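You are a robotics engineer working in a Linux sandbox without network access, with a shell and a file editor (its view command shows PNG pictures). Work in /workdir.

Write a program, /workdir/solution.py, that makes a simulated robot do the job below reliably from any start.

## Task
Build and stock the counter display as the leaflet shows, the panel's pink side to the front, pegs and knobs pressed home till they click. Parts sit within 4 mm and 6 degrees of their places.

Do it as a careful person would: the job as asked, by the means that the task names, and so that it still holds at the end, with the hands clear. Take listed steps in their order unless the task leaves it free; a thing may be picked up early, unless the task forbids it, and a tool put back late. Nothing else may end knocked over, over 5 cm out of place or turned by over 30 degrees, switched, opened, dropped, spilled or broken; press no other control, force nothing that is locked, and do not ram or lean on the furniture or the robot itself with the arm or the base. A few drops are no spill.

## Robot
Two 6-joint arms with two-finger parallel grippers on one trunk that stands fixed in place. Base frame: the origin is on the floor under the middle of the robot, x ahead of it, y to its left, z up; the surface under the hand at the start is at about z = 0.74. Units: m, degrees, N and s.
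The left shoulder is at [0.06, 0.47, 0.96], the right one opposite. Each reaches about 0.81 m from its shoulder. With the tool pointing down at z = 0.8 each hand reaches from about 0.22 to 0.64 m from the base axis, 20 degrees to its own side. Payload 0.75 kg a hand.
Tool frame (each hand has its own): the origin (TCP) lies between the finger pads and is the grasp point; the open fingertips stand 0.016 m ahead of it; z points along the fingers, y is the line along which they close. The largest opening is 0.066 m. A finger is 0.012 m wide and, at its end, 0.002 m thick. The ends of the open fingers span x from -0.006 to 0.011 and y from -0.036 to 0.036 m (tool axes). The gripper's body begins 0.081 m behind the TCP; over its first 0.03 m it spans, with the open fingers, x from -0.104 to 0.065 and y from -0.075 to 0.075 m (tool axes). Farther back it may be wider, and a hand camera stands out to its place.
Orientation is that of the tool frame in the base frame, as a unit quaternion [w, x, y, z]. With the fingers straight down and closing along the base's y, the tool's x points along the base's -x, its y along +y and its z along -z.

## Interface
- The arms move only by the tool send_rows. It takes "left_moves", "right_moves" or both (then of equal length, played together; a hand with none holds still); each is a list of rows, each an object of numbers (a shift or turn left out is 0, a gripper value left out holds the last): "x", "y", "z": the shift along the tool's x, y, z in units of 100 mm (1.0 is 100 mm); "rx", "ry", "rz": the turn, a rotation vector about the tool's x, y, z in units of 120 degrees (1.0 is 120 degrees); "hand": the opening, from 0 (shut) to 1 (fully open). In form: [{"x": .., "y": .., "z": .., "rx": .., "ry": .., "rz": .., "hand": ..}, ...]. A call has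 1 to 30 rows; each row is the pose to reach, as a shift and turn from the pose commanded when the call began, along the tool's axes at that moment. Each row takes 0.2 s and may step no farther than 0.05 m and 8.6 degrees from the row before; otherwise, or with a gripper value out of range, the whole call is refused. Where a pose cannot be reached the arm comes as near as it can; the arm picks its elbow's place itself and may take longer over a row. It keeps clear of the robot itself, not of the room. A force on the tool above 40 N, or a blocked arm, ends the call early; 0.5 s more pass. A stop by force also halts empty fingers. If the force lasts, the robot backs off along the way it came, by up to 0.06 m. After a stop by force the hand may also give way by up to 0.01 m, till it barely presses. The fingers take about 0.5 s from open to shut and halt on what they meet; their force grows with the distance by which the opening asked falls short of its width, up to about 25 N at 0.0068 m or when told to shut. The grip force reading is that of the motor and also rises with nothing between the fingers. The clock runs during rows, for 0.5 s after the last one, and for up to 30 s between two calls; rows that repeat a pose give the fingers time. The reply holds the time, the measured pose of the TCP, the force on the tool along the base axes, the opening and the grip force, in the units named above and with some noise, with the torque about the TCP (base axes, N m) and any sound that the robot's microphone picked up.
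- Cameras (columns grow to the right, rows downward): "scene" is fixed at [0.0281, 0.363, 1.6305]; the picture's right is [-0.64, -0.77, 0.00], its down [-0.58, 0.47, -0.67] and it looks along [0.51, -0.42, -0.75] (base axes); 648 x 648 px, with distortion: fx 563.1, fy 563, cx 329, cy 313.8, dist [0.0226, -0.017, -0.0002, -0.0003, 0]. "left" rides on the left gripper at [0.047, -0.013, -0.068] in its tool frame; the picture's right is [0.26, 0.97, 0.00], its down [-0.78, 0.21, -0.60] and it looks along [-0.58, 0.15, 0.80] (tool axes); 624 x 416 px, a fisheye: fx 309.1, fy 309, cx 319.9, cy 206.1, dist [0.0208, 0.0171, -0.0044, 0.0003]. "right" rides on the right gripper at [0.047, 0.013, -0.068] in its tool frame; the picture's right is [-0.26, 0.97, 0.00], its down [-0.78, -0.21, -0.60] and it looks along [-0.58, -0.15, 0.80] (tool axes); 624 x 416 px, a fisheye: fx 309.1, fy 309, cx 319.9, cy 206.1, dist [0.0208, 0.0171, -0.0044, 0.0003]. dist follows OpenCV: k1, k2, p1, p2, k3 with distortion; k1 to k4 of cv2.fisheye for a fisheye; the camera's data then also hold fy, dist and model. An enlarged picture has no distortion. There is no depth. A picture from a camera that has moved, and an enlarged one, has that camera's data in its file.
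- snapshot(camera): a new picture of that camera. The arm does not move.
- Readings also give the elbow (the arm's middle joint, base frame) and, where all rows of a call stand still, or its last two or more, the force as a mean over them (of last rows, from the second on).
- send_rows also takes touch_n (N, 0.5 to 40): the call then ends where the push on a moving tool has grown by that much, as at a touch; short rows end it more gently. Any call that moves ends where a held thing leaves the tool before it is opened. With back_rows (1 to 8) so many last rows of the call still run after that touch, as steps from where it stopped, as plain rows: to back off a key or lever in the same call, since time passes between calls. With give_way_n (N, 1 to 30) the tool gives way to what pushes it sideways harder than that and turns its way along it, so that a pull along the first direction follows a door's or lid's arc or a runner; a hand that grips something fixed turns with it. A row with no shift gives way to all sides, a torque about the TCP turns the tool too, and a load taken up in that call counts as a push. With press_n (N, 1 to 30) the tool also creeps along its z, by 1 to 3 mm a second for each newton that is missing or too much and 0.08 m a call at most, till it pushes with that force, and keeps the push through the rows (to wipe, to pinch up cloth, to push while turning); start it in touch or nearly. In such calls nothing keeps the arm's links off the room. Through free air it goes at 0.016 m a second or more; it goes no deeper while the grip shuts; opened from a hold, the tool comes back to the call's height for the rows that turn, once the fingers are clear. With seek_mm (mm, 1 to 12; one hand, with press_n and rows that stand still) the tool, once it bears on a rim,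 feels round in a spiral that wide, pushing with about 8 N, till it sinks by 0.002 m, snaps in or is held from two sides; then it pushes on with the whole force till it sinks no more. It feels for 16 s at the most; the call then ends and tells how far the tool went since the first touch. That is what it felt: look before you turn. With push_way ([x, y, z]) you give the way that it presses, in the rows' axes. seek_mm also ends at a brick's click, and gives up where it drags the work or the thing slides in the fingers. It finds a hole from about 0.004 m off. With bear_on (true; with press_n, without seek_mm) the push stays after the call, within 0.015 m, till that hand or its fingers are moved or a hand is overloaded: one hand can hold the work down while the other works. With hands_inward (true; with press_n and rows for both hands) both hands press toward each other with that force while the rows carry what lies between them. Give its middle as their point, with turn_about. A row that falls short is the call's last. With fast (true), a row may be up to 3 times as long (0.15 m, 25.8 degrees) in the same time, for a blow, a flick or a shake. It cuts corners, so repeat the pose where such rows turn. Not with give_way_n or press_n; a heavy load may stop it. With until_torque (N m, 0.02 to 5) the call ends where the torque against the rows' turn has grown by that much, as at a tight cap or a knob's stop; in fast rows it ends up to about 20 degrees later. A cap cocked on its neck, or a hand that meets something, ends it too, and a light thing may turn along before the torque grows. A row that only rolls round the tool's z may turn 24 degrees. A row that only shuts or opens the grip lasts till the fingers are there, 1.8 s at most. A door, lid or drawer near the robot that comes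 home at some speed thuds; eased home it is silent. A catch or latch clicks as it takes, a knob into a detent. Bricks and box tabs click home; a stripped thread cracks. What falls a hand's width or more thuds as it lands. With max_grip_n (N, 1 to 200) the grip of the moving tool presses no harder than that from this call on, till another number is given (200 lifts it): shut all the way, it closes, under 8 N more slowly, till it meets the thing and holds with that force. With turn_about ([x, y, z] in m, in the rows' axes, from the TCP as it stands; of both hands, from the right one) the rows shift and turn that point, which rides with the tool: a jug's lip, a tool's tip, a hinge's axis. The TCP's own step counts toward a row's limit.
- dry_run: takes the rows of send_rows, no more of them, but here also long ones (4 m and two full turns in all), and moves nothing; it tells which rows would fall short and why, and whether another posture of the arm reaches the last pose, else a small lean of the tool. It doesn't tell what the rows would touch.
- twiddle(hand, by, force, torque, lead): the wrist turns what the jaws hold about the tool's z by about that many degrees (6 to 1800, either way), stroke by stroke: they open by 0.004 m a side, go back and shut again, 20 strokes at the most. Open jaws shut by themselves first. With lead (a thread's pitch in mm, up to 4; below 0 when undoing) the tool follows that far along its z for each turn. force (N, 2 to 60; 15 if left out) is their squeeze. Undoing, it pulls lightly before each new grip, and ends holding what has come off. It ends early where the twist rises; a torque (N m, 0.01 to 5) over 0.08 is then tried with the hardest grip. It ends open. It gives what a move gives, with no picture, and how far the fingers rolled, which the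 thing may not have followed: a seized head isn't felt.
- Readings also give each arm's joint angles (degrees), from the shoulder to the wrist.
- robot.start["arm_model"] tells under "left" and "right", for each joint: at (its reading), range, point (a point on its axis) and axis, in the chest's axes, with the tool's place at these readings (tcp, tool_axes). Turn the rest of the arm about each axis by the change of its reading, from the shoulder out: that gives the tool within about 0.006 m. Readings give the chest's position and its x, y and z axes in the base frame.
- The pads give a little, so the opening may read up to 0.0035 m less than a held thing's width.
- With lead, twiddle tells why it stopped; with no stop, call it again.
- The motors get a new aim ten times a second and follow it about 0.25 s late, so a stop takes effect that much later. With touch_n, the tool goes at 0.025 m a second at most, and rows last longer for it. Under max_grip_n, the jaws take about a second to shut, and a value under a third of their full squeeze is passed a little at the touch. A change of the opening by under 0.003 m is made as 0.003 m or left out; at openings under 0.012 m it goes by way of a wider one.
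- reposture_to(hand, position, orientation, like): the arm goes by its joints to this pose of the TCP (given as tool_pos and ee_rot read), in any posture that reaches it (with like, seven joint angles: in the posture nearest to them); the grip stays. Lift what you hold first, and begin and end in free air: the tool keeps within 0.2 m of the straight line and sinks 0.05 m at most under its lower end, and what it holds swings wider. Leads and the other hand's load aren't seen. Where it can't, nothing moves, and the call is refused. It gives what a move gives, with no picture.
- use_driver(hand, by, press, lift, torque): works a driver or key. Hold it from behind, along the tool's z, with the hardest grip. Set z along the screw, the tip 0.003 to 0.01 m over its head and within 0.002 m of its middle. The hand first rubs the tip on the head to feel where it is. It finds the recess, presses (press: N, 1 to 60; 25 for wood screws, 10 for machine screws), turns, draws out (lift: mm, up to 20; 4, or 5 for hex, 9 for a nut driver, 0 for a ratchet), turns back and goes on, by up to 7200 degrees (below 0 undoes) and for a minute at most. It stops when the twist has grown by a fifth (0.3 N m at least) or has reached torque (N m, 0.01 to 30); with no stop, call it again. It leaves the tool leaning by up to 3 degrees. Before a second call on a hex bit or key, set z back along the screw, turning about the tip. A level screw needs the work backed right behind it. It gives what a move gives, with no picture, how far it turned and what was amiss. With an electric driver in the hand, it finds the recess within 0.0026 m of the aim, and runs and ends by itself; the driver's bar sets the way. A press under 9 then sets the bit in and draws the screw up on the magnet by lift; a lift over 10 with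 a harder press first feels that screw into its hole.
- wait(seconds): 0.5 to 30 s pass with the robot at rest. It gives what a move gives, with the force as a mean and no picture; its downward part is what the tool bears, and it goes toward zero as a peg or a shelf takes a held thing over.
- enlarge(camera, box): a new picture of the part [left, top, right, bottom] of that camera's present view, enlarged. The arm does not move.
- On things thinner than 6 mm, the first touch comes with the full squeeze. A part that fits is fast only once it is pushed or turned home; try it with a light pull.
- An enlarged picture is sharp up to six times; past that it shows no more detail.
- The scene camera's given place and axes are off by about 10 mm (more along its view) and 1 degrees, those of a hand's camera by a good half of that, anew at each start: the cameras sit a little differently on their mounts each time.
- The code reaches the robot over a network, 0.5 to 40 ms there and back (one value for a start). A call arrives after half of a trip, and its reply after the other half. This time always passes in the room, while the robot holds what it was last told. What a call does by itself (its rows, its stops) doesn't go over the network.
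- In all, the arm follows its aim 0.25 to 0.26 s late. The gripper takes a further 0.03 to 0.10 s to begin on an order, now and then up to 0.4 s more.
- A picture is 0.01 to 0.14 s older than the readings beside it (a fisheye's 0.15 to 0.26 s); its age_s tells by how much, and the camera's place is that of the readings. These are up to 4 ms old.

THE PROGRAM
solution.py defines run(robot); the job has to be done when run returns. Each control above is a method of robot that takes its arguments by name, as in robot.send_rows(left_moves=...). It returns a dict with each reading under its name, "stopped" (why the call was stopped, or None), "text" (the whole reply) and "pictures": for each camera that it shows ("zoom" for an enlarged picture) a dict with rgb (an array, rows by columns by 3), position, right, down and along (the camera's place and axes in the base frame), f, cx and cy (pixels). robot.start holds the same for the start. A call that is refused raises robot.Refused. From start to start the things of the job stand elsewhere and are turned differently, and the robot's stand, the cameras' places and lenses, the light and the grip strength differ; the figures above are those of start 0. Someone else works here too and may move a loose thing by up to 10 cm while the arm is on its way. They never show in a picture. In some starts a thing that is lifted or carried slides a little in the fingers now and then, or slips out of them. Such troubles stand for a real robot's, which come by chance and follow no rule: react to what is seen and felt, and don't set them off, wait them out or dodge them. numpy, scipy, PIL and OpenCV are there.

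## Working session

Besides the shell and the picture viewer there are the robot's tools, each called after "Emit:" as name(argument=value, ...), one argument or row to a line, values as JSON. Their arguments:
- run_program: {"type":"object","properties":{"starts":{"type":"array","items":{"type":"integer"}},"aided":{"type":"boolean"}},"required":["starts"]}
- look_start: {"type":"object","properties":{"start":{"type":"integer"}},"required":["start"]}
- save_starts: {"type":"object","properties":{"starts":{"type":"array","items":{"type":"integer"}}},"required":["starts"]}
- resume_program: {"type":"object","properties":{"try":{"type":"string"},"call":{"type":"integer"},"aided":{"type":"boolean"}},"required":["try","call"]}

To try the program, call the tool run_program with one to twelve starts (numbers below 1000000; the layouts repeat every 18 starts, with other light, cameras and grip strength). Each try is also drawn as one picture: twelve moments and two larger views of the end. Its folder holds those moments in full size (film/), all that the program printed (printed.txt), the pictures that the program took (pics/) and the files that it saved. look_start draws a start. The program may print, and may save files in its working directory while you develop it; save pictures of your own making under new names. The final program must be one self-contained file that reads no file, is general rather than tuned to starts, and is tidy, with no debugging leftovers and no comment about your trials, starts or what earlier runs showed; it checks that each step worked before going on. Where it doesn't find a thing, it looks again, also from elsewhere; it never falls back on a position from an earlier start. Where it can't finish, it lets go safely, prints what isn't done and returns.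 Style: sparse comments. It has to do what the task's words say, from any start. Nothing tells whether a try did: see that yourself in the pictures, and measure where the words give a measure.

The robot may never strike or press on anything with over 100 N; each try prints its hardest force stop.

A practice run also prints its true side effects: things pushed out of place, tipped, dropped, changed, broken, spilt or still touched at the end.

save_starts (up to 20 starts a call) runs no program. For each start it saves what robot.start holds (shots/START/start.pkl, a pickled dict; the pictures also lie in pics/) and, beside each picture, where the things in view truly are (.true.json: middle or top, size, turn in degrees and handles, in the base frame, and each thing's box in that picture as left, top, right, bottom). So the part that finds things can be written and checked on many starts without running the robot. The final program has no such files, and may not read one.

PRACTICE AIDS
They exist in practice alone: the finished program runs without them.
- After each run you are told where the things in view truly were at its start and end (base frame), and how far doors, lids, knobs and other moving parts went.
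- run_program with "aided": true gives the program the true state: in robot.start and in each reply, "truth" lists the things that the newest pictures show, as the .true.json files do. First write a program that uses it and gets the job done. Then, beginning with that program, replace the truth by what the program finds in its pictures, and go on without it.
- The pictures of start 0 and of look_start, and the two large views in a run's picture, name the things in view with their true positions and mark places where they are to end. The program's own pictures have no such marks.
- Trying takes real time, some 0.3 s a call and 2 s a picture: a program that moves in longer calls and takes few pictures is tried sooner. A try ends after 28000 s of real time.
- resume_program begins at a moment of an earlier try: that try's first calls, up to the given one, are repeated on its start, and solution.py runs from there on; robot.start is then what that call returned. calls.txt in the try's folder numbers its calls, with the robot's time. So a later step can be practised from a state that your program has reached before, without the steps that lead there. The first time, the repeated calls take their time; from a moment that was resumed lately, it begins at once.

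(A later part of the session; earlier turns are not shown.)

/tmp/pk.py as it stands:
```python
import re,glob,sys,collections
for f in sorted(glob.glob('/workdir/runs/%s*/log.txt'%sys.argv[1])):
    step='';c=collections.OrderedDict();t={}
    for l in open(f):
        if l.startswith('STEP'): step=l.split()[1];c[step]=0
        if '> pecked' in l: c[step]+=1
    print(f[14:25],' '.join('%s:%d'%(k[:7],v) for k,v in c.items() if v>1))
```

```bash
cd /workdir && cat src/06_motion.py src/04_belief.py
```

```text
# ---------------------------------------------------------------- moving

EFFORT = np.array([0.55, 0.5, 0.4, 0.2, 0.22, 0.14])  # metres of way that a radian of each joint counts for
HARDLY = np.array([0.02, 0.03, 0.04, 0.2, 0.08, 0.2]) * DEG
MARGIN = 0.022
STRETCHED = 46 * DEG
PLATFORM_X, PLATFORM_Z = 0.185, 0.84
PLATFORM = Solid(grid((-1, PLATFORM_X), (-1, 1), (0, PLATFORM_Z)))  # what the robot stands on


def eased(length):
    """Shares of a way that is `length` full steps long, slow at both ends."""
    steps = np.r_[0.5, np.ones(max(0, int(np.ceil(length - 1.45)))), 0.6, 0.27, 0.1]
    return np.cumsum(steps) / steps.sum()


def strides(poses, step, turn_step):
    """The length of each move between poses, in steps of the given sizes."""
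    turns = norm(rotvec(np.swapaxes(poses[:-1, :3, :3], 1, 2) @ poses[1:, :3, :3]))
    return np.maximum(norm(np.diff(poses[:, :3, 3], axis=0)) / step, turns / turn_step)


class Mover:
    """Drives the arms and keeps them off what is known of the room."""

    def __init__(self, robot):
        self.robot = robot
        self.belief = Belief()
        self.left, self.right = self.arms = [Arm(self.belief, side, robot.start) for side in ("left", "right")]
        self.things, self.fixtures = [], []
        self.heard = ""

    def other(self, arm):
        return self.right if arm is self.left else self.left

    # ------------------------------------------------------------ clearance

    def obstacles(self, skip=()):
        return [(body.shape, body.pose) for body in self.things + self.fixtures if body.known and body not in skip]

    def gaps(self, centres, radii, skip=(), arm=None, most=0.05, floor=TABLE):
        """For each set of spheres, its smallest gap to the room and to the given arm."""
        points = centres.reshape(-1, 3)
        sizes = np.broadcast_to(radii, centres.shape[:-1]).ravel()
        x, _, z = points.T
        gap = np.minimum(np.minimum(z - floor, np.maximum(x - PLATFORM_X, z - PLATFORM_Z)) - sizes, most)

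        def within(low, high):
            near = np.flatnonzero((z < high[2] + sizes + most) & (z > low[2] - sizes - most))
            reach = (sizes[near] + most)[:, None]
            return near[((points[near] > low - reach) & (points[near] < high + reach)).all(1)]

        for shape, place in self.obstacles(skip):
            corners = apply(place, np.vstack([solid.corners for solid in shape.solids]))
            near = within(corners.min(0), corners.max(0))
            if len(near):
                gap[near] = np.minimum(gap[near], shape.distance(apply(inv(place), points[near])) - sizes[near])
        if arm:
            theirs, their_radii = arm.beads(arm.joints)
            for part in np.array_split(np.arange(len(theirs)), [5, 13]):
                reach = their_radii[part, None]
                near = within((theirs[part] - reach).min(0), (theirs[part] + reach).max(0))
                if len(near):
                    apart = (cdist(points[near], theirs[part]) - their_radii[part]).min(1)
                    gap[near] = np.minimum(gap[near], apart - sizes[near] - 0.008)
        return gap.reshape(centres.shape[:-1]).min(-1)

    def clearance(self, arm, q, width=None, load=None, skip=(), alone=False):
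        centres, radii = arm.beads(q, width, load)
        return self.gaps(centres, radii, [*skip, arm.load], None if alone else self.other(arm))

    def route(self, arm, goal, width):
        """Corner points of a free way in joint space, if one is found."""
        ends = np.array([arm.joints, goal])
        load = arm.load_beads()
        room = self.clearance(arm, ends, width, load)
        tools = arm.tool_at(ends)

        def reach(a, b):
            """How far the straight way from a to b is free."""
            q = np.linspace(a, b, int(norm((b - a) * EFFORT) / 0.012) + 2)
            gone = cdist(arm.tool_at(q)[:, :3, 3], tools[:, :3, 3])
            needed = np.minimum((room - 0.002 + 0.25 * gone).min(1), MARGIN)
            free = (leeway(q) > min(0, leeway(ends).min() - 0.01)) & (self.clearance(arm, q, width, load) >= needed)
            return b if free.all() else q[max(0, int(0.8 * (free.argmin() - 1)))]

        def grow(tree, towards):
            nearest = tree[norm((np.array([way[-1] for way in tree]) - towards) * EFFORT).argmin()]
            tree.append(nearest + [reach(nearest[-1], towards)])
            return tree[-1]

        def length(way):
            return norm(np.diff(way, axis=0) * EFFORT).sum() + 0.05 * len(way)

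        if reach(ends[0], goal) is goal:
            return [goal]
        trees, found = [[[ends[0]]], [[ends[1]]]], []
        for k in range(500):
            up, back, inward = RNG.uniform(0, (0.25, 0.1, 0.1)) * RNG.uniform(0.2, 1)
            tool = tools[k % 2]
            aside = shifted(tool, up * Z - back * tool[:3, 2] + inward * unit((arm.shoulder - tool[:3, 3]) * [1, 1, 0]))
            drawn = ends[0] + RNG.uniform(0, 1, 6) * (ends[1] - ends[0]) + RNG.normal(size=6) * 0.3 - (0, 0.3, 0.1, 0, 0, 0)
            first = grow(trees[k % 2], arm.solve(aside)[0] if k < 8 or k % 6 < 2 else drawn)
            second = grow(trees[1 - k % 2], first[-1])
            if second[-1] is first[-1]:
                found.append((first + second[-2::-1])[::1 - 2 * (k % 2)])
            if found and k > 16:
                break
        else:
            return None
        way = min(found, key=length)
        for _ in range(12 * len(way)):
            i, j = np.sort(RNG.choice(len(way) - 1, 2, replace=False)) if len(way) > 2 else (0, 0)
            a, b = (way[k] + share * (way[k + 1] - way[k]) for k, share in ((i, RNG.choice((0, 0, 0.5))), (j, RNG.choice((1, 1, 0.5)))))
            shorter = [corner for corner, _ in itertools.groupby(map(tuple, np.round(way[:i + 1] + [a, b] + way[j + 1:], 9)))]
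            if length(shorter) < length(way) - 1e-6 and reach(a, b) is b:
                way = list(np.array(shorter))
        return way[1:]

    # ------------------------------------------------------------ commands

    def take(self, reply):
        for arm in self.arms:
            before = arm.joints
            arm.read(reply)
            arm.wander(before)
        self.heard += reply["text"]

    def send(self, arm, commands, hand=None, **options):
        """Plays joint commands as rows. Returns whether they all ran."""
        poses = [arm.command]
        for goal in arm.flange(np.array(commands)):
            n = int(strides(np.array([poses[-1], goal]), 0.049, 8.4 * DEG)[0]) + 1
            poses += list(between(poses[-1], goal, np.arange(1, n + 1) / n))
        while len(poses) > 1:
            twists = np.array([offset(poses[0], goal) for goal in poses[1:31]])
            twists = twists[:np.argmax(np.r_[norm(twists[:, 3:]) > 160 * DEG, True])]
            rows = [dict(zip(("x", "y", "z", "rx", "ry", "rz"), map(float, np.r_[t[:3] * 10, t[3:] / (120 * DEG)])))
                    for t in twists]
            if hand is not None:
                rows[0]["hand"] = float(np.clip(hand / OPENING, 0, 1))
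            reply = self.robot.send_rows(**{arm.side + "_moves": rows}, **options)
            self.take(reply)
            poses = poses[len(rows):]
            arm.command, arm.calls = poses[0], arm.calls + 1
            if reply["stopped"] or "stopped in row" in reply["text"]:
                for either in self.arms:
                    either.command, either.calls = either.flange(either.rest(either.joints)), np.inf
                return False
            if "out of reach" in reply["text"]:
                arm.guess_command()
                return False
        return True

    def follow(self, arm, path, force=None, hand=None, rest=False):
        """Leads the joints along a path, ahead of their sag and friction."""
        path = np.array(path)
        start, way = arm.joints, np.zeros(6)
        commands = []
        forces = np.broadcast_to(np.zeros(3) if force is None else force, (len(path), np.shape(force)[-1] if np.ndim(force) else 3))
        for before, q, push in zip([start, *path], path, forces):
            way = np.where(abs(q - before) > 2e-5, np.sign(q - before), way)
            commands.append(arm.rest(q) + way * arm.play(q) + arm.give(q, push))
        done = self.send(arm, commands + commands[-1:] + [arm.rest(path[-1])] * rest, hand)
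        if done and force is None:
            moved = abs(path[-1] - path[max(-len(path), -5)]) > 0.8 * DEG
            arm.drift = arm.drift + 0.4 * moved * np.clip(path[-1] - arm.joints, -0.6 * DEG, 0.6 * DEG)
        return done

    def resume(self, arm):
        """Makes the commanded pose known again."""
        goal = arm.flange(arm.rest(arm.joints) - arm.drift)
        x, y, z, w = Rotation.from_matrix(goal[:3, :3]).as_quat()
        try:
            self.take(self.robot.reposture_to(hand=arm.side, position=goal[:3, 3].tolist(), orientation=[w, x, y, z],
                                              like=np.insert(arm.joints * arm.mirror / DEG, 2, 0).tolist()))
        except self.robot.Refused:
            return
        arm.command, arm.drift, arm.calls = goal, np.zeros(6), 0

    def draw_in(self, arm):
        """Bends an outstretched elbow. Friction feigns a great force there, unless shoulder and elbow move in turn."""
        bend = STRETCHED - arm.joints[2]
        steps = arm.joints + bend * np.array([[0, 0, 0, 0, 0, 0], [0, -0.7, 0, 0, 0, 0], [0, -0.7, 1, 0, 0, 0]])
        wrists = arm.chain(arm.true(steps))[0][:, 3]
        steps[1:, 3:] = arm.solve(shifted(arm.tool.pose, wrists[1:] - wrists[0]))[0][:, 3:]
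        path = np.vstack([a + eased(bend / (3 * DEG))[:, None] * (b - a) for a, b in zip(steps, steps[1:])])
        room = self.clearance(arm, np.vstack([arm.joints, path]), None, arm.load_beads())
        if leeway(path).min() > 0 and room.min() > min(room[0] - 0.002, MARGIN):
            self.follow(arm, path)

    def travel(self, arm, goal, hand=None, way_made=True):
        """Goes round the obstacles to a pose or to joint angles. Empty fingers narrow before it, or widen after it."""
        hand = arm.width if hand is None or arm.load else hand
        width = min(hand, arm.width)
        if np.ndim(goal) == 2:
            goal, slack = arm.solve(goal)
            if slack < -0.03:
                raise Trouble(f"out of the {arm.side} arm's reach")
        for _ in range(4):
            if arm.joints[2] < min(STRETCHED - 4 * DEG, goal[2] - 10 * DEG):
                self.draw_in(arm)
            if arm.calls > 15:
                self.resume(arm)
            way, path = self.route(arm, goal, width), [arm.joints]
            if not way and not self.other(arm).load and way_made:
                self.park(self.other(arm), False)
                way = self.route(arm, goal, width)
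            if not way:
                raise Trouble(f"no free way for the {arm.side} arm")
            for corner in way:
                poses = arm.flange(np.linspace(path[-1], corner, 20))
                length = max(19 * strides(poses, 0.043, 7.5 * DEG).max(), abs(corner - path[-1]).max() / (9 * DEG))
                path += list(path[-1] + eased(length)[:, None] * (corner - path[-1]))
            if self.follow(arm, path[1:], hand=hand if width < arm.width else None, rest=True):
                if hand > width + 0.003:
                    self.grip(arm, hand)
                return
            self.check_hold(arm)
            if arm.joints[2] > STRETCHED + 5 * DEG:
                break
        raise Trouble(f"the {arm.side} arm was stopped on its way")

    def line(self, arm, goal, step=0.012, force=None):
        """Moves the tool straight to a true pose, with a force behind it if one is given."""
        start = arm.tool.pose
        length = strides(np.array([start, goal]), step, min(step / 0.18, 7 * DEG))[0]
        path, slack = arm.solve(between(start, goal, eased(length)))
        if slack[-1] < -0.12:
            raise Trouble(f"out of the {arm.side} arm's reach")
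        return self.follow(arm, path, force)

    def ease(self, arm, goal, step=0.003, force=np.zeros(3), learn=0.15):
        """A short, exact move. Joints that hardly have to turn keep their command; the others' misses are noted."""
        start, q = arm.joints, arm.solve(goal)[0]
        way = np.sign(q - start) * (abs(q - start) > HARDLY)
        first, last = (np.where(way.astype(bool) | force.any(), arm.rest(k) + way * arm.play(k) + arm.give(k, force),
                                arm.refine(start, arm.command)) for k in (start, q))
        shares = eased(norm((goal - arm.tool.pose)[:3, 3]) / step)
        done = self.send(arm, first + shares[1:, None] * (last - first))
        miss = learn * abs(way) * np.clip(q - arm.joints, -0.5 * DEG, 0.5 * DEG)
        arm.drift, arm.stick = arm.drift + miss, np.clip(arm.stick + way * miss, -0.7 * FRICTION, FRICTION)
        return done

    def settle(self, arm, goal, point=(0, 0, 0), tolerance=0.6 * MM, lean=0.7 * DEG, tries=8, loose=None):
        """Corrects the tool till a point of it is where `goal` has it; along `loose` it matters less."""
        stretch = np.eye(3) - (0 if loose is None else 0.7 * np.outer(loose, loose))
        for _ in range(tries):
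            q, now = arm.joints, arm.tool.pose
            miss, tilt = stretch @ (apply(goal, point) - apply(now, point)), rotvec(goal[:3, :3] @ now[:3, :3].T)
            if norm(miss) < tolerance and norm(tilt) < lean:
                return True
            slope = arm.jacobian(arm.true(q), apply(now, point) - arm.errors[12:])
            weight = 0.6 * tolerance / lean
            rows = np.vstack([stretch @ slope[:3], weight * slope[3:]])
            wish = np.r_[miss, weight * tilt * (norm(tilt) > 0.6 * lean)]
            step = np.linalg.solve(rows.T @ rows + np.diag([1e-5, 1e-3, 1e-5, 2e-3, 2e-3, 1e-4]), rows.T @ wish)
            step *= abs(step) * norm(rows.T) > 0.25 * tolerance
            held = arm.refine(q, arm.command) - arm.rest(q)
            edge = np.sign(step) * arm.play(q)
            held = np.where((edge - held) * step > 0, held + 0.85 * (edge - held), held)
            if not self.send(arm, [arm.rest(q) + held + step] * 2):
                break
        return False

    def grip(self, arm, width, force=None):
        options = {} if force is None else {"max_grip_n": force}
        self.send(arm, [arm.refine(arm.joints, arm.command)], width, **options)

    def check_hold(self, arm):
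        if arm.load and (arm.width < arm.held_width - 0.0035 or arm.width < 0.0003):
            part, arm.load = arm.load, None
            part.attach(None)
            raise Lost(part)

    def relax(self, arm):
        """Takes the push off the tool."""
        self.send(arm, [arm.rest(arm.joints)] * 2)

    def park(self, arm, way_made=True):
        self.travel(arm, aim((0.27, 0.45 * arm.sign, 1.07), 0, 5 * DEG), way_made=way_made)

# ---------------------------------------------------------------- what is believed

class Belief:
    """One Gaussian over small corrections to every uncertain pose and joint."""

    def __init__(self, size=216):
        self.cov = np.zeros((size, size))
        self.members = []

    def enrol(self, member, count):
        first = self.members[-1].slot.stop if self.members else 0
        self.members.append(member)
        return slice(first, first + count)

    def reset(self, slot, cov):
        self.cov[slot], self.cov[:, slot] = 0, 0
        self.cov[slot, slot] = cov

    def rewrite(self, slot, rows):
        self.cov[slot] = rows @ self.cov
        self.cov[:, slot] = self.cov @ rows.T

    def learn(self, rows, info, pull, floor):
        shared = self.cov @ rows.T
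        gain = shared @ np.linalg.inv(np.eye(len(rows)) + info @ (rows @ shared + floor))
        self.cov -= gain @ info @ shared.T
        self.cov = (self.cov + self.cov.T) / 2
        step = gain @ pull
        for member in self.members:
            member.correct(step[member.slot])

    def save(self):
        return self.cov.copy(), [(member, dict(vars(member))) for member in self.members]

    def restore(self, saved):
        self.cov = saved[0].copy()
        for member, state in saved[1]:
            vars(member).update(state)


class Body:
    """An uncertain pose, given in the room or in another body."""

    def __init__(self, belief, name, shape=None):
        self.belief, self.name, self.kind, self.shape = belief, name, name.split()[-1], shape
        self.slot = belief.enrol(self, 6)
        self.parent, self.local, self.known = None, np.eye(4), False
        self.origin, self.lost = None, True  # where it was first found, and whether it has to be looked for
        self.beads = shape.beads() if shape else None

    @property
    def pose(self):
        return self.parent.pose @ self.local if self.parent else self.local

    @property
    def position(self):
        return self.pose[:3, 3]

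    def rides_on(self, other):
        return self.parent is other or isinstance(self.parent, Body) and self.parent.rides_on(other)

    def correct(self, step):
        if step.any():
            self.local = self.local @ nudge(step)

    def slope(self):
        """How this body's twist in the room follows the belief's corrections."""
        rows = self.parent.slope() if self.parent else np.zeros((6, len(self.belief.cov)))
        rows[:, self.slot] += adjoint(self.pose)
        return rows

    def slope_from(self, other):
        return adjoint(inv(self.pose)) @ (self.slope() - (other.slope() if other else 0))

    def put(self, place, cov, parent=None, about=None):
        """Starts afresh at a pose in the room; cov is given in the frame `about`."""
        self.parent, self.known = parent, True
        self.local = inv(parent.pose) @ place if parent else place
        self.belief.reset(self.slot, 0)
        self.loosen(cov, about)

    def loosen(self, cov, about=None):
        carry = np.eye(6) if about is None else adjoint(inv(self.pose) @ about)
        self.belief.cov[self.slot, self.slot] += carry @ cov @ carry.T

    def attach(self, parent):
        place = self.pose
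        self.belief.rewrite(self.slot, self.slope_from(parent))
        self.parent, self.local = parent, inv(parent.pose) @ place if parent else place

    def doubt(self, other, point=(0, 0, 0)):
        """The covariance of a point of this body against another body, in the room's axes."""
        rows = self.pose[:3, :3] @ (adjoint(inv(pose(point))) @ self.slope_from(other))[:3]
        return rows @ self.belief.cov @ rows.T
```

```bash
cd /workdir && ./st 071 2>&1 | cut -c1-220; python3 /tmp/pk.py 071 | cut -c1-200; cat dev/ed.py; cat dev/harness.py
```

```text
== runs/071_start52 True | STEP drawingback t=1583.0 06:00:34 calls 920
#247 {'left': 1} [0.734, 0.2504, 0.8749] F[-20.7, 4.9, 0.3] w0.0105 g24.9 stops so far: 1, the hardest at 40 N stopped in row 1 (left hand): the force on the tool passed its limit at 40 N 
#252 {'left': 1} [0.7296, 0.2511, 0.8818] F[-1.7, 1.0, 0.0] w0.0088 g25.2 stops so far: 2, the hardest at 40 N stopped in row 1 (left hand): the force on the tool passed its limit at 40 N 
#705 {'left': 1} [0.6846, 0.2571, 0.8056] F[-20.9, 4.7, 0.7] w0.0053 g25.0 stops so far: 3, the hardest at 40 N stopped in row 1 (left hand): the force on the tool passed its limit at 40 N 
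== runs/071_start53 True | STEP drawingback t=1869.5 06:04:34 calls 1092
   panel: the panel is not where it was
   peg1: the peg does not click
   header: the header does not go in
   greentub: the green tub is not where it was
#101 {'right': 7} [0.2825, 0.0064, 0.7775] F[-0.5, 3.1, 0.4] w0.0133 g33.0 stops so far: 1, the hardest at 40 N stopped in row 6 (right hand): the force on the tool passed its limit at 40 N 
#244 {'left': 1} [0.7364, 0.207, 0.8825] F[-25.9, 6.8, -0.7] w0.0105 g33.3 stops so far: 2, the hardest at 40 N stopped in row 1 (left hand): the force on the tool passed its limit at 40 N 
#247 {'left': 1} [0.736, 0.2063, 0.8829] F[-27.2, 7.7, -1.3] w0.0105 g32.9 stops so far: 3, the hardest at 40 N stopped in row 1 (left hand): the force on the tool passed its limit at 40 N 
#250 {'left': 1} [0.7337, 0.2055, 0.8876] F[-2.9, 1.3, 0.1] w0.0099 g32.3 stops so far: 4, the hardest at 40 N stopped in row 1 (left hand): the force on the tool passed its limit at 40 N 
#251 {'left': 1} [0.7291, 0.2059, 0.8856] F[-10.6, 3.2, -0.6] w0.0088 g33.2 stops so far: 5, the hardest at 40 N stopped in row 1 (left hand): the force on the tool passed its limit at 40 N 
== runs/071_start54 False | STEP panel t=549.8 05:42:35 calls 530
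   panel: the panel is not where it was
   panel: the panel is not home
   panel: the panel is not home
   panel: the panel is not home
   panel: the panel does not go in
   panel: lib.Trouble: given up after 5 tries
#253 {'left': 1} [0.7306, 0.194, 0.8768] F[-4.5, 1.4, 0.6] w0.0101 g32.8 stops so far: 1, the hardest at 40 N stopped in row 1 (left hand): the force on the tool passed its limit at 40 N 
#257 {'left': 1} [0.73, 0.1942, 0.8779] F[-5.3, 2.1, -0.1] w0.0101 g32.9 stops so far: 2, the hardest at 40 N stopped in row 1 (left hand): the force on the tool passed its limit at 40 N 
#258 {'left': 2} [0.7366, 0.2013, 0.92] F[-3.8, 0.6, -1.1] w0.0 g25.5 stops so far: 2, the hardest at 40 N stopped in row 2 (left hand): the held thing left the tool; the commanded pose is now the measured one
== runs/071_start55 True | STEP drawingback t=1600.1 05:59:41 calls 946
#242 {'left': 1} [0.7332, 0.2113, 0.8911] F[-30.5, 7.5, -0.5] w0.0094 g32.8 stops so far: 1, the hardest at 40 N stopped in row 1 (left hand): the force on the tool passed its limit at 40 N 
== runs/071_start57 True | STEP drawingback t=1703.8 06:02:33 calls 1004
   header: the header is not home
#721 {'left': 1} [0.6876, 0.2241, 0.8215] F[-8.5, 2.4, -0.4] w0.0053 g25.4 stops so far: 1, the hardest at 40 N stopped in row 1 (left hand): the force on the tool passed its limit at 40 N 
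== runs/071_start58 True | STEP drawingback t=1713.2 06:02:20 calls 1009
   blacktub: the black tub is not where it was
#299 {'left': 1} [0.733, 0.2032, 0.8811] F[-28.0, 9.4, 0.2] w0.0101 g32.8 stops so far: 1, the hardest at 40 N stopped in row 1 (left hand): the force on the tool passed its limit at 40 N 
#301 {'left': 1} [0.734, 0.2031, 0.8817] F[-27.7, 7.6, 0.1] w0.0102 g32.9 stops so far: 2, the hardest at 40 N stopped in row 1 (left hand): the force on the tool passed its limit at 40 N 
#309 {'left': 1} [0.7169, 0.2141, 0.905] F[-29.1, 6.9, -2.8] w0.0043 g33.1 stops so far: 3, the hardest at 40 N stopped in row 1 (left hand): the force on the tool passed its limit at 40 N 
#896 {'right': 8} [0.3472, -0.5332, 0.8185] F[-0.4, -0.9, -0.2] w0.0 g24.2 stops so far: 3, the hardest at 40 N stopped in row 8 (right hand): the held thing left the tool; the commanded pose is now the measure
== runs/071_start63 True | STEP drawingback t=1877.5 06:07:24 calls 1076
   placingthebase: the base is not where it was
   peg1: the peg does not click
#206 {'right': 5} [0.2598, 0.0191, 0.7756] F[-0.6, 0.0, -1.2] w0.0169 g26.0 stops so far: 1, the hardest at 40 N stopped in row 4 (right hand): the force on the tool passed its limit at 40 N 
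#334 {'left': 1} [0.7126, 0.2115, 0.8941] F[-25.0, 5.8, -2.6] w0.0061 g25.1 stops so far: 2, the hardest at 40 N stopped in row 1 (left hand): the force on the tool passed its limit at 40 N 
#335 {'left': 1} [0.7142, 0.2114, 0.8947] F[-7.7, 2.1, -1.1] w0.0065 g26.6 stops so far: 3, the hardest at 40 N stopped in row 1 (left hand): the force on the tool passed its limit at 40 N 
#872 {'left': 1} [0.6871, 0.2111, 0.804] F[-17.8, 4.2, 0.6] w0.0059 g25.9 stops so far: 4, the hardest at 40 N stopped in row 1 (left hand): the force on the tool passed its limit at 40 N 
#876 {'left': 1} [0.6887, 0.2109, 0.8088] F[6.1, -1.6, -0.2] w0.0063 g25.8 stops so far: 5, the hardest at 40 N stopped in row 1 (left hand): the force on the tool passed its limit at 40 N 
== runs/071_start65 True | STEP drawingback t=1742.9 06:02:42 calls 1050
   placingthebase: the black tub is not where it was
   peg2: the fingers missed the peg
   header: the header does not go in
== runs/071_start67 True | STEP drawingback t=1725.9 06:01:44 calls 988
   placingthebase: the orange tub is not where it was
   panel: the panel is not where it was
   redcard: the red card is not where it was
   header: the header is not where it was
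#241 {'left': 2} [0.7358, 0.2122, 0.9034] F[-21.7, 6.3, -0.5] w0.0 g23.3 stopped in row 1 (left hand): the held thing left the tool; the commanded pose is now the measured one
#755 {'left': 1} [0.7007, 0.2169, 0.8204] F[-5.2, 0.8, 1.1] w0.0 g23.8 stopped in row 1 (left hand): the held thing left the tool; the commanded pose is now the measured one
== runs/071_start68 True | STEP drawingback t=1712.5 06:01:41 calls 1034
   peg2: the peg does not click
#285 {'left': 1} [0.7299, 0.1896, 0.876] F[-8.7, 2.1, -0.3] w0.011 g27.6 stops so far: 1, the hardest at 40 N stopped in row 1 (left hand): the force on the tool passed its limit at 40 N 
#803 {'left': 1} [0.6849, 0.2175, 0.7958] F[-4.7, 2.0, 1.5] w0.0068 g27.8 stops so far: 2, the hardest at 40 N stopped in row 1 (left hand): the force on the tool passed its limit at 40 N 
#804 {'left': 1} [0.6837, 0.2175, 0.7953] F[-3.1, 1.7, 1.7] w0.0065 g28.2 stops so far: 3, the hardest at 40 N stopped in row 1 (left hand): the force on the tool passed its limit at 40 N 
== runs/071_start70 False | STEP panel t=494.7 05:39:06 calls 615
   panel: the panel is not where it was
   panel: missing: ['panel']
   panel: missing: ['panel']
   panel: missing: ['panel']
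   panel: missing: ['panel']
   panel: missing: ['panel']
   panel: not found: panel
   panel: missing: ['panel']
   panel: missing: ['panel']
   panel: missing: ['panel']
   panel: missing: ['panel']
   panel: missing: ['panel']
   panel: not found: panel
   panel: missing: ['panel']
   panel: missing: ['panel']
   panel: missing: ['panel']
   panel: missing: ['panel']
   panel: missing: ['panel']
   panel: not found: panel
   panel: missing: ['panel']
   panel: missing: ['panel']
   panel: missing: ['panel']
   panel: missing: ['panel']
   panel: missing: ['panel']
   panel: not found: panel
   panel: lib.Trouble: given up after 5 tries
#261 {'left': 11} [0.3872, 0.0278, 1.007] F[-1.8, 1.1, -1.7] w0.0 g18.8 heard: thud stopped in row 8 (left hand): the held thing left the tool; the commanded pose is now the measured one
== runs/071_start72 True | STEP drawingback t=1846.8 06:06:59 calls 1050
   blacktub: the black tub is not where it was
   blacktub: the black tub is not where it was
   greentub: the green tub is not where it was
#700 {'left': 1} [0.6856, 0.2138, 0.791] F[-3.5, 1.7, 1.9] w0.0061 g28.3 stops so far: 1, the hardest at 40 N stopped in row 1 (left hand): the force on the tool passed its limit at 40 N 
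#701 {'left': 2} [0.686, 0.2137, 0.7909] F[-4.3, 2.3, 2.6] w0.0065 g28.1 stops so far: 2, the hardest at 40 N stopped in row 2 (left hand): the force on the tool passed its limit at 40 N 
#706 {'left': 1} [0.6857, 0.2138, 0.7925] F[-3.2, 1.3, 1.4] w0.0065 g27.9 stops so far: 3, the hardest at 40 N stopped in row 1 (left hand): the force on the tool passed its limit at 40 N 
#708 {'left': 1} [0.6856, 0.214, 0.7926] F[-3.3, 1.9, 2.8] w0.0061 g27.7 stops so far: 4, the hardest at 40 N stopped in row 1 (left hand): the force on the tool passed its limit at 40 N 
#711 {'left': 1} [0.6903, 0.2142, 0.808] F[-1.1, 1.5, 4.6] w0.0041 g28.0 stops so far: 5, the hardest at 40 N stopped in row 1 (left hand): the force on the tool passed its limit at 40 N 
071_start52 leftkno:2
071_start53 rightpo:3 peg1:2 header:9 blacktu:4
071_start54 leftpos:2 panel:13
071_start55 
071_start57 header:2 leftkno:2 rightkn:2 blacktu:2
071_start58 leftpos:2 peg1:3
071_start63 peg1:5 peg4:2
071_start65 header:10
071_start67 rightpo:2 leftpos:2 peg1:2 yellowc:2
071_start68 rightpo:3 leftpos:6 panel:2 peg2:2
071_start70 
071_start72 leftpos:2 leftkno:3 rightkn:2
def sub(p,*pairs):
    p='/workdir/src/'+p if not p.startswith('/') else p
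    s=open(p).read()
    for a,b in pairs:
        assert s.count(a)==1,(p,s.count(a),a)
        s=s.replace(a,b)
    open(p,'w').write(s)
def swap(p,start,end,new):
    p='/workdir/src/'+p;s=open(p).read()
    a=s.index(start);b=s.index(end,a+1) if end else len(s)
    open(p,'w').write(s[:a]+new+s[b:])
from lib import *
import lib,os,traceback
from log import Logged
def fmt(v,k=1): return '['+' '.join('%.*f'%(k,x) for x in np.ravel(v))+']'
def twist(t): return fmt(t[:3]/MM)+fmt(t[3:]/DEG)
lib.fmt=fmt;lib.twist=twist
def dev(cls):
    class Dev(cls):
        quiet=False
        def identify(s,*a,**k):
            s.quiet=True
            try: return cls.identify(s,*a,**k)
            finally: s.quiet=False
        def survey(s):
            s.kept=[]
            try: return cls.survey(s)
            finally:
                if not os.path.exists('sv.pkl'): pickle.dump((s.robot.start,[None,None]+s.kept),open('sv.pkl','wb'))
                s.kept=None
        def picture(s,camera,*a):
            p=cls.picture(s,camera,*a)
            if getattr(s,'kept',None) is not None and len(s.kept)<10: s.kept.append((camera.name,p,Shot(None,None,s.arms).stance))
            return p
        def find_all(s,shots):
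            cls.find_all(s,shots)
            if any(b.lost for b in s.things): s.robot.note('missing:',[b.name for b in s.things if b.lost])
        def send(s,arm,commands,hand=None,**o):
            import inspect
            q0,c0=arm.joints,arm.refine(arm.joints,arm.command);r=cls.send(s,arm,commands,hand,**o)
            with open('moves.pkl','ab') as f: pickle.dump((s.robot.n+s.robot.before,arm.side,[x.function for x in inspect.stack(0)[1:4]],q0,c0,np.array(commands),arm.joints,arm.weight(arm.joints),r,arm.load and arm.load.name,arm.drift,arm.stick),f)
            return r
        def study(s,shot,body,least=.5):
            if s.quiet: return cls.study(s,shot,body,least)
            before=inv(shot.camera.pose)@body.pose;got=[];old=lib.match
            def spy(*a):
                r=old(*a);got.append(r);return r
            lib.match=spy
            try: r=cls.study(s,shot,body,least)
            finally: lib.match=old
            n=s.robot.n+s.robot.before;os.makedirs('ov',exist_ok=True)
            if not hasattr(shot,'im'): shot.im=(np.clip(shot.view.rgb,0,1)[...,::-1]**.8*255).astype(np.uint8).copy();shot.name='ov/%04d_%03d_%s.jpg'%(n,len(os.listdir('ov')),shot.camera.name[0])
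            if got and got[0]:
                sg=got[0][5];k=shot.view.focal[0]/sg.view.focal[0]
                for u,g in zip((sg.pixels+.5)*k-.5,sg.good):
                    cv2.circle(shot.im,(int(round(u[0])),int(round(u[1]))),1,(0,255,0) if g>.4 else (0,0,255),-1)
                s.robot.note('   see',shot.name[3:-4],body.name,'%.2f %d'%r,twist(got[0][4]))
            else: s.robot.note('   see',shot.name[3:-4],body.name,'out of sight')
            cv2.imwrite(shot.name,shot.im,[cv2.IMWRITE_JPEG_QUALITY,92]);return r
    return Dev
def checkpoint(job,name):
    r=job.robot;job.robot=None;c=job.__class__;job.__class__=Finder
    for k,v in job.lenses.items():
        v.rgb=v.hsv=v.likeness=v.colour=None
    with open(name+'.pkl','wb') as f: pickle.dump((job,r.n+r.before),f)
    job.robot=r;job.__class__=c;r.note('CHECKPOINT',name,r.n+r.before)
def reshape(job):
    fresh={'base':base_shape,'panel':panel_shape,'header':header_shape,'post':post_shape,'peg':peg_shape,'knob':knob_shape if job.knobs[0].parent else ball_shape}
    for b in job.things:
        kind=b.name.split()[-1]
        ball=b.shape.roughness>.0007
        b.shape=(BALL if ball else knob_shape()) if kind=='knob' else fresh[kind]() if kind in fresh else (card_shape if kind=='card' else tub_shape)(b.name.split()[0]);b.beads=b.shape.beads()
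    for b in job.things+job.fixtures: b.kind=b.name.split()[-1]
    job.base_brought=job.base_brought or job.base_placed(1.3)
    for b in job.things:
        if not hasattr(b,'origin'): b.origin,b.lost=b.pose,False
    for a in job.arms:
        a.palm=palm_beads(a.sign)
        for k,v in (('stick',np.zeros(6)),('way_out',None),('opening',.04),('held_width',a.width)):
            if not hasattr(a,k): setattr(a,k,v)
    for b in job.fixtures: b.shape.shiny=False
    for b,n in zip(job.fixtures,('sheet rack','post rack','card rack','peg rack','knob rack')):
        if b.name=='rack': b.name=n
        if b.name=='peg rack': b.shape=rack_shape(84,13,12)
    if job.panel.parent is None and job.panel.position[0]>.7 and abs(job.panel.pose[0,2]+.03)>.03:
        h=job.header.pose;job.panel.put(standing(*apply(h,(0,.053,0))[:2],h[2,3]-.05,bearing(h[:3,0]))@turn(2*DEG*X)@pose(.132*Z),level(1,.3,.5,.5),job.header);job.panel.attach(None)
    if hasattr(job,'prepare'): job.prepare()
def begin(robot,cls,resume=None):
    robot=Logged(robot);lib.print=robot.note;cls=dev(cls)
    if resume is None: return cls(robot)
    job,n=pickle.load(open('/workdir/runs/'+resume+'.pkl','rb'));job.__class__=cls;job.robot=robot;robot.before=n;robot.n=0
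    reshape(job);return job
def where(job,bodies=None):
    print(' '.join('%s%s'%(b.name[:5],np.round(b.position,3).tolist()) for b in bodies or job.things).replace(', ',','))
def gather(job,arm,target,dirs,radii,bodies,out,near=.11,far=.2):
    for d in dirs:
        d=unit(d)
        try: job.travel(arm,job.vantage(arm,[target],lambda ways:8*ways@d,near,far,skip=bodies),hand=OPENING)
        except Trouble as e: print(e);continue
        for r in radii:
            p=job.picture(arm.camera,None if r is None else target,r)
            out.append((p,job.gains[arm.side],[inv(arm.camera.pose)@b.pose for b in bodies],arm.camera.pose))
    return out

def which(robot,names):
    """the checkpoint whose joints are those of this start"""
    def far(n):
        job=pickle.load(open('/workdir/runs/'+n+'.pkl','rb'))[0]
        return sum(abs(np.delete(robot.start[a.side+'_joint angles'],2)*DEG*a.mirror-a.joints).sum() for a in job.arms)
    return min(names,key=far)
def steps(job,todo):
    for name,f,*a in todo:
        name=name.replace(' ','');job.robot.note('STEP',name,'t=%s'%job.robot.last.get('t'),time.strftime('%H:%M:%S'))
        try: job.persist(f,*a)
        except Exception:
            job.robot.note(traceback.format_exc());print('FAILED',name,traceback.format_exc().splitlines()[-1]);return False
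        checkpoint(job,name)
    return True
def remaining(job,after):
    todo=job.steps();return todo[[t[0].replace(' ','') for t in todo].index(after.split('/')[-1])+1:]
def peeking(w):
    def tr(name):
        p=w.robot.snapshot(camera='scene');return str([[v for k,v in t.items() if k in('centre','yaw','tilt','foot_top_z')] for t in p.get('truth',[]) if name in t['name']])
    w.__class__.peek=lambda s,name:tr(name)
```

```bash
cd /workdir && cat src/07_looking.py | sed -n 1,228p
```

```text
# ---------------------------------------------------------------- looking

FLOOR = variances(0.12, 0.08)
CELL = 0.004
MAP_X, MAP_Y = np.arange(0.16, 0.86, CELL), np.arange(-0.62, 0.56, CELL)


class Shot:
    """A view, with its camera and the arms as they stood."""

    def __init__(self, view, camera, arms):
        self.view, self.camera = view, camera
        self.stance = [(arm.joints, arm.width) for arm in arms]


def shadowed(points, eyes, centres, radii):
    """Whether any of the spheres lies between each point and its eye."""
    eyes = np.broadcast_to(eyes, points.shape)
    way, length = unit(points - eyes), norm(points - eyes)[:, None]
    reach = way @ centres.T - (way * eyes).sum(1)[:, None]
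    along = np.clip(reach, 0, length)
    return (cdist(eyes, centres, "sqeuclidean") - 2 * along * reach + along ** 2 < radii ** 2).any(1)


class Watcher(Mover):
    """Takes pictures and lets the belief learn from them."""

    def __init__(self, robot):
        super().__init__(robot)
        pictures = robot.start["pictures"]
        self.scene = Body(self.belief, "scene")
        self.scene.put(camera_pose(pictures["scene"]), variances(np.array([8, 8, 16]), 0.8))
        self.lenses = {name: View(picture) for name, picture in pictures.items()}
        self.gains = {name: 1.0 for name in pictures}

    def owner(self, camera):
        return next((arm for arm in self.arms if arm.camera is camera), None)

    def picture(self, camera, target=None, radius=None):
        """A new picture, enlarged round a point of the room if one is given."""
        lens, zoom = self.lenses[camera.name], None
        if target is not None:
            seen = apply(inv(camera.pose), target)
            half = max(lens.width / 12, lens.focal[0] * radius / norm(seen))
            if half < 0.42 * lens.height:
                middle = np.clip(lens.project(seen), half, [lens.width - half, lens.height - half])
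                zoom = [int(v) for v in (*(middle - half), *(middle + half))]
        reply = self.robot.enlarge(camera=camera.name, box=zoom) if zoom else self.robot.snapshot(camera=camera.name)
        picture = next(iter(reply["pictures"].values()))
        arm = self.owner(camera)
        if arm:
            arm.joints = arm.refine(arm.joints, camera_pose(picture) @ inv(arm.mount))
        return picture

    def shoot(self, camera, target=None, radius=None):
        return Shot(View(self.picture(camera, target, radius), self.gains[camera.name]), camera, self.arms)

    def balance(self, camera, pictures):
        """Sets a camera's colour gains so that the table has its usual colour."""
        colours = []
        for picture in pictures:
            view = View(picture)
            pixels = view.project(apply(inv(camera_pose(picture)), grid(MAP_X[20:130:2], MAP_Y[40:250:2], [TABLE])))
            column, row = pixels[view.shows(pixels)].astype(int).T
            seen = view.rgb[row, column]
            colours.append(seen[(seen[:, 1] > 1.04 * seen[:, 0]) & (seen[:, 1] > 0.27) & (seen[:, 1] < 0.93)])
        colours = np.concatenate(colours)
        if len(colours) > 50:
            tint = TABLE_COLOUR / np.median(colours / colours[:, 1:2], 0)
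            self.gains[camera.name] = tint * 0.55 / np.median(colours[:, 1])

    def recall(self, stance):
        for arm, (joints, width) in zip(self.arms, stance):
            before, arm.joints, arm.width = arm.joints, joints, width
            arm.wander(before)

    def blinds(self, camera):
        """The robot's spheres that can stand before a camera."""
        spheres = []
        for arm in self.arms:
            centres, radii = arm.beads(arm.joints)
            part = slice(13, 13 + 2 * len(FINGER)) if arm.camera is camera else slice(None)
            spheres.append(np.column_stack([centres, radii + 0.0008])[part])
        return np.vstack(spheres)

    def covered(self, points, eyes, spheres, skip=()):
        hidden = shadowed(points, eyes, spheres[:, :3], spheres[:, 3]) | PLATFORM.blocks(points, eyes)
        hidden |= points[:, 2] < TABLE - 0.002
        for shape, place in self.obstacles(skip):
            back = inv(place)
            for solid in shape.solids:
                hidden |= solid.blocks(apply(back, points), apply(back, eyes))
        return hidden

    def study(self, shot, body, least=0.5):
        """Fits a body to a shot; learns from it if the picture bears out enough of the body's edges.
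        Returns that share and the number of those edge points, or None if the body is out of sight."""
        camera = shot.camera.pose
        rows, spheres = body.slope_from(shot.camera), self.blinds(shot.camera)
        distance = max(0.05, body.shape.distance(apply(inv(body.pose), camera[None, :3, 3]))[0])
        view = shot.view.reduced(body.shape.roughness * shot.view.focal[0] / distance)
        blur = 0.5 * distance / view.focal[0] / MM
        floor = FLOOR + variances(blur, blur * MM / body.shape.radius() / DEG)
        found = match(view, body.shape, inv(camera) @ body.pose, rows @ self.belief.cov @ rows.T + floor,
                      lambda points: self.covered(apply(camera, points), camera[:3, 3], spheres, [body]))
        if found is None:
            return None
        if found[2] >= least:
            self.belief.learn(rows, found[0], found[1], floor)
        return found[2], found[3]

    def spot(self, shot, body, doubts, about=None, least=0.55, enough=0.55):
        """Studies a body with more doubt each time that it doesn't fit well enough, and keeps the best fit."""
        before = self.belief.save()
        best, state = None, before
        for doubt in doubts:
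            body.loosen(doubt, about)
            found = self.study(shot, body, least)
            if found and (not best or found[0] > best[0] + 0.08 * (best[0] >= least)):
                best, state = found, self.belief.save() if found[0] >= least else before
            self.belief.restore(before)
            if not best or best[0] >= enough:
                break
        self.belief.restore(state)
        return best

    def calibrate(self, arm, shots):
        """Finds where a hand's camera sits, from its views of the fingers. The first view leads the
        others, so each has its turn till all agree."""
        before = self.belief.save()
        best = (0.0, before)
        for first in range(3 * len(shots)):
            agreed = 0.0
            for shot in np.roll(shots, first):
                arm.tool.shape = fingers_shape(shot.stance[arm is self.right][1])
                rows = arm.tool.slope_from(arm.camera)
                found = match(shot.view, arm.tool.shape, inv(arm.camera.local), rows @ self.belief.cov @ rows.T + FLOOR,
                              lambda points: np.zeros(len(points), bool))
                if found and found[2] > 0.75:
                    self.belief.learn(rows, found[0], found[1], FLOOR / 4)
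                    agreed += found[2] / len(shots)
            best = max(best, (agreed, self.belief.save()), key=lambda choice: choice[0])
            self.belief.restore(before)
            if best[0] > 0.985:
                break
        self.belief.restore(best[1])
        print("  > calibrated", arm.side, first, round(best[0], 3), twist(offset(arm.mount, arm.camera.local)))

    def vantage(self, arm, points, rate, near=0.13, far=0.28, skip=(), ahead=()):
        """Joints from which an arm's camera sees the points; rate scores the directions towards it.
        They keep clear of the other arm, also at the joints that lie ahead of that."""
        points = np.reshape(points, (-1, 3))
        count = 6000
        ways, reach = unit(RNG.normal(size=(count, 3)) + 0.4 * Z), RNG.uniform(near, far, count)
        eyes = points.mean(0) + ways * reach[:, None]
        gaze = frame(arm.camera.local[:3, 3], (-0.36, 0.12 * arm.sign, 0.92), Y)
        q, slack = arm.solve(frame(eyes, -ways, RNG.normal(size=(count, 3))) @ inv(gaze))
        score = rate(ways) - 2.0 * reach - 0.5 * norm((q - arm.joints) * EFFORT)
        order = np.argsort(-score)
        order = order[(slack[order] > 0.08) & np.isfinite(score[order])]
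        other = self.other(arm)
        now, spheres, best = other.joints, np.column_stack(other.beads(other.joints)), (-np.inf, None)
        for some in np.array_split(order, np.arange(250, len(order), 250)) if len(order) else ():
            if score[some[0]] + 1 < best[0]:
                break
            ends = (points + 0.004 * ways[some, None]).reshape(-1, 3)
            unseen = self.covered(ends, np.repeat(eyes[some], len(points), 0), spheres, skip).reshape(-1, len(points))
            room = np.inf
            for other.joints in (*ahead, now):
                room = np.minimum(room, self.clearance(arm, q[some], None if arm.load else OPENING, arm.load_beads()))
            rated = np.where(room > MARGIN, score[some] - 6 * unseen.mean(1) + 20 * room, -np.inf)
            best = max(best, (rated.max(), q[some[rated.argmax()]]), key=lambda choice: choice[0])
        if best[1] is None:
            raise Trouble(f"the {arm.side} hand finds no place to look from")
        return best[1]

    # ------------------------------------------------------------ searching

    def chart(self, shots, colour, *heights):
        """How well the shots agree that each place of the table has a colour at all the given heights."""
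        total, count = np.zeros((2, len(heights), len(MAP_X), len(MAP_Y)), np.float32)
        for k, height in enumerate(heights):
            for shot in shots:
                view = shot.view
                pixels = view.project(apply(inv(shot.place), grid(MAP_X, MAP_Y, [height]))).reshape(len(MAP_X), -1, 2)
                weight = view.shows(pixels) * view.sample(shot.clear, pixels)
                total[k] += weight * np.log(0.1 + 0.9 * view.sample(view.like(colour), pixels))
                count[k] += weight
        agreed = (np.exp(total / np.maximum(count, 1e-6)) - 0.1) / 0.9
        return (np.clip(agreed, 0, 1) * np.clip(count - 0.5, 0, 1)).prod(0) ** (1 / len(heights))

    def frame_shots(self, shots):
        """Notes for each shot where its camera was, and where the robot did not hide the room."""
        now = Shot(None, None, self.arms).stance
        for shot in shots:
            self.recall(shot.stance)
            shot.place, shot.clear = shot.camera.pose, np.ones(shot.view.rgb.shape[:2], np.float32)
            spheres = self.blinds(shot.camera)
            centres = apply(inv(shot.place), spheres[:, :3])
            rims = centres[:, None] + (1.15 * spheres[:, 3] + 0.002)[:, None, None] * \
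                np.array([ring_of(unit(centre), 10) for centre in centres])
            for rim in shot.view.project(rims[(rims[..., 2] > 0.002).all(1)]):
                cv2.fillConvexPoly(shot.clear, np.clip(rim, -9999, 9999).astype(np.int32), 0)
        self.recall(now)


def spots(chart, length, width=None, rim=8.0, most=1, row=(0,)):
    """The best places (score, x, y, yaw) on a chart for a rectangle, for several of them side by side
    in a row, or for a disc if it has no width."""
    half = int((length / 2 + max(row) + 2 * rim) * MM / CELL)
    points = grid(*[np.arange(-half, half + 1)] * 2) * CELL / MM
    yaws = np.arange(0, 180, min(15.0, 450 / (length / 2 + max(row)))) * DEG if width else np.zeros(1)
    scores = []
    for yaw in yaws:
        turned = points @ spin(2, yaw)[:2, :2]
        outside = np.min([(abs(turned - [0, side]) - [length / 2, width / 2]).max(1) for side in row], 0) \
            if width else norm(points) - length / 2
        inner, outer = np.clip(0.5 - outside / 4, 0, 1), (outside > rim / 2) & (outside < 1.5 * rim)
        kernel = (inner / inner.sum() - outer / outer.sum()).reshape(2 * half + 1, -1).astype(np.float32)
        scores.append(cv2.filter2D(chart, -1, kernel, borderType=cv2.BORDER_CONSTANT))
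    best, turned = np.max(scores, 0), yaws[np.argmax(scores, 0)]
    found = []
    for _ in range(most):
        i, j = np.unravel_index(best.argmax(), best.shape)
        found.append((best[i, j], MAP_X[i], MAP_Y[j], turned[i, j]))
        cv2.circle(best, (int(j), int(i)), int(max(20, 0.6 * (width or length)) * MM / CELL), -1, -1)
    return found
```

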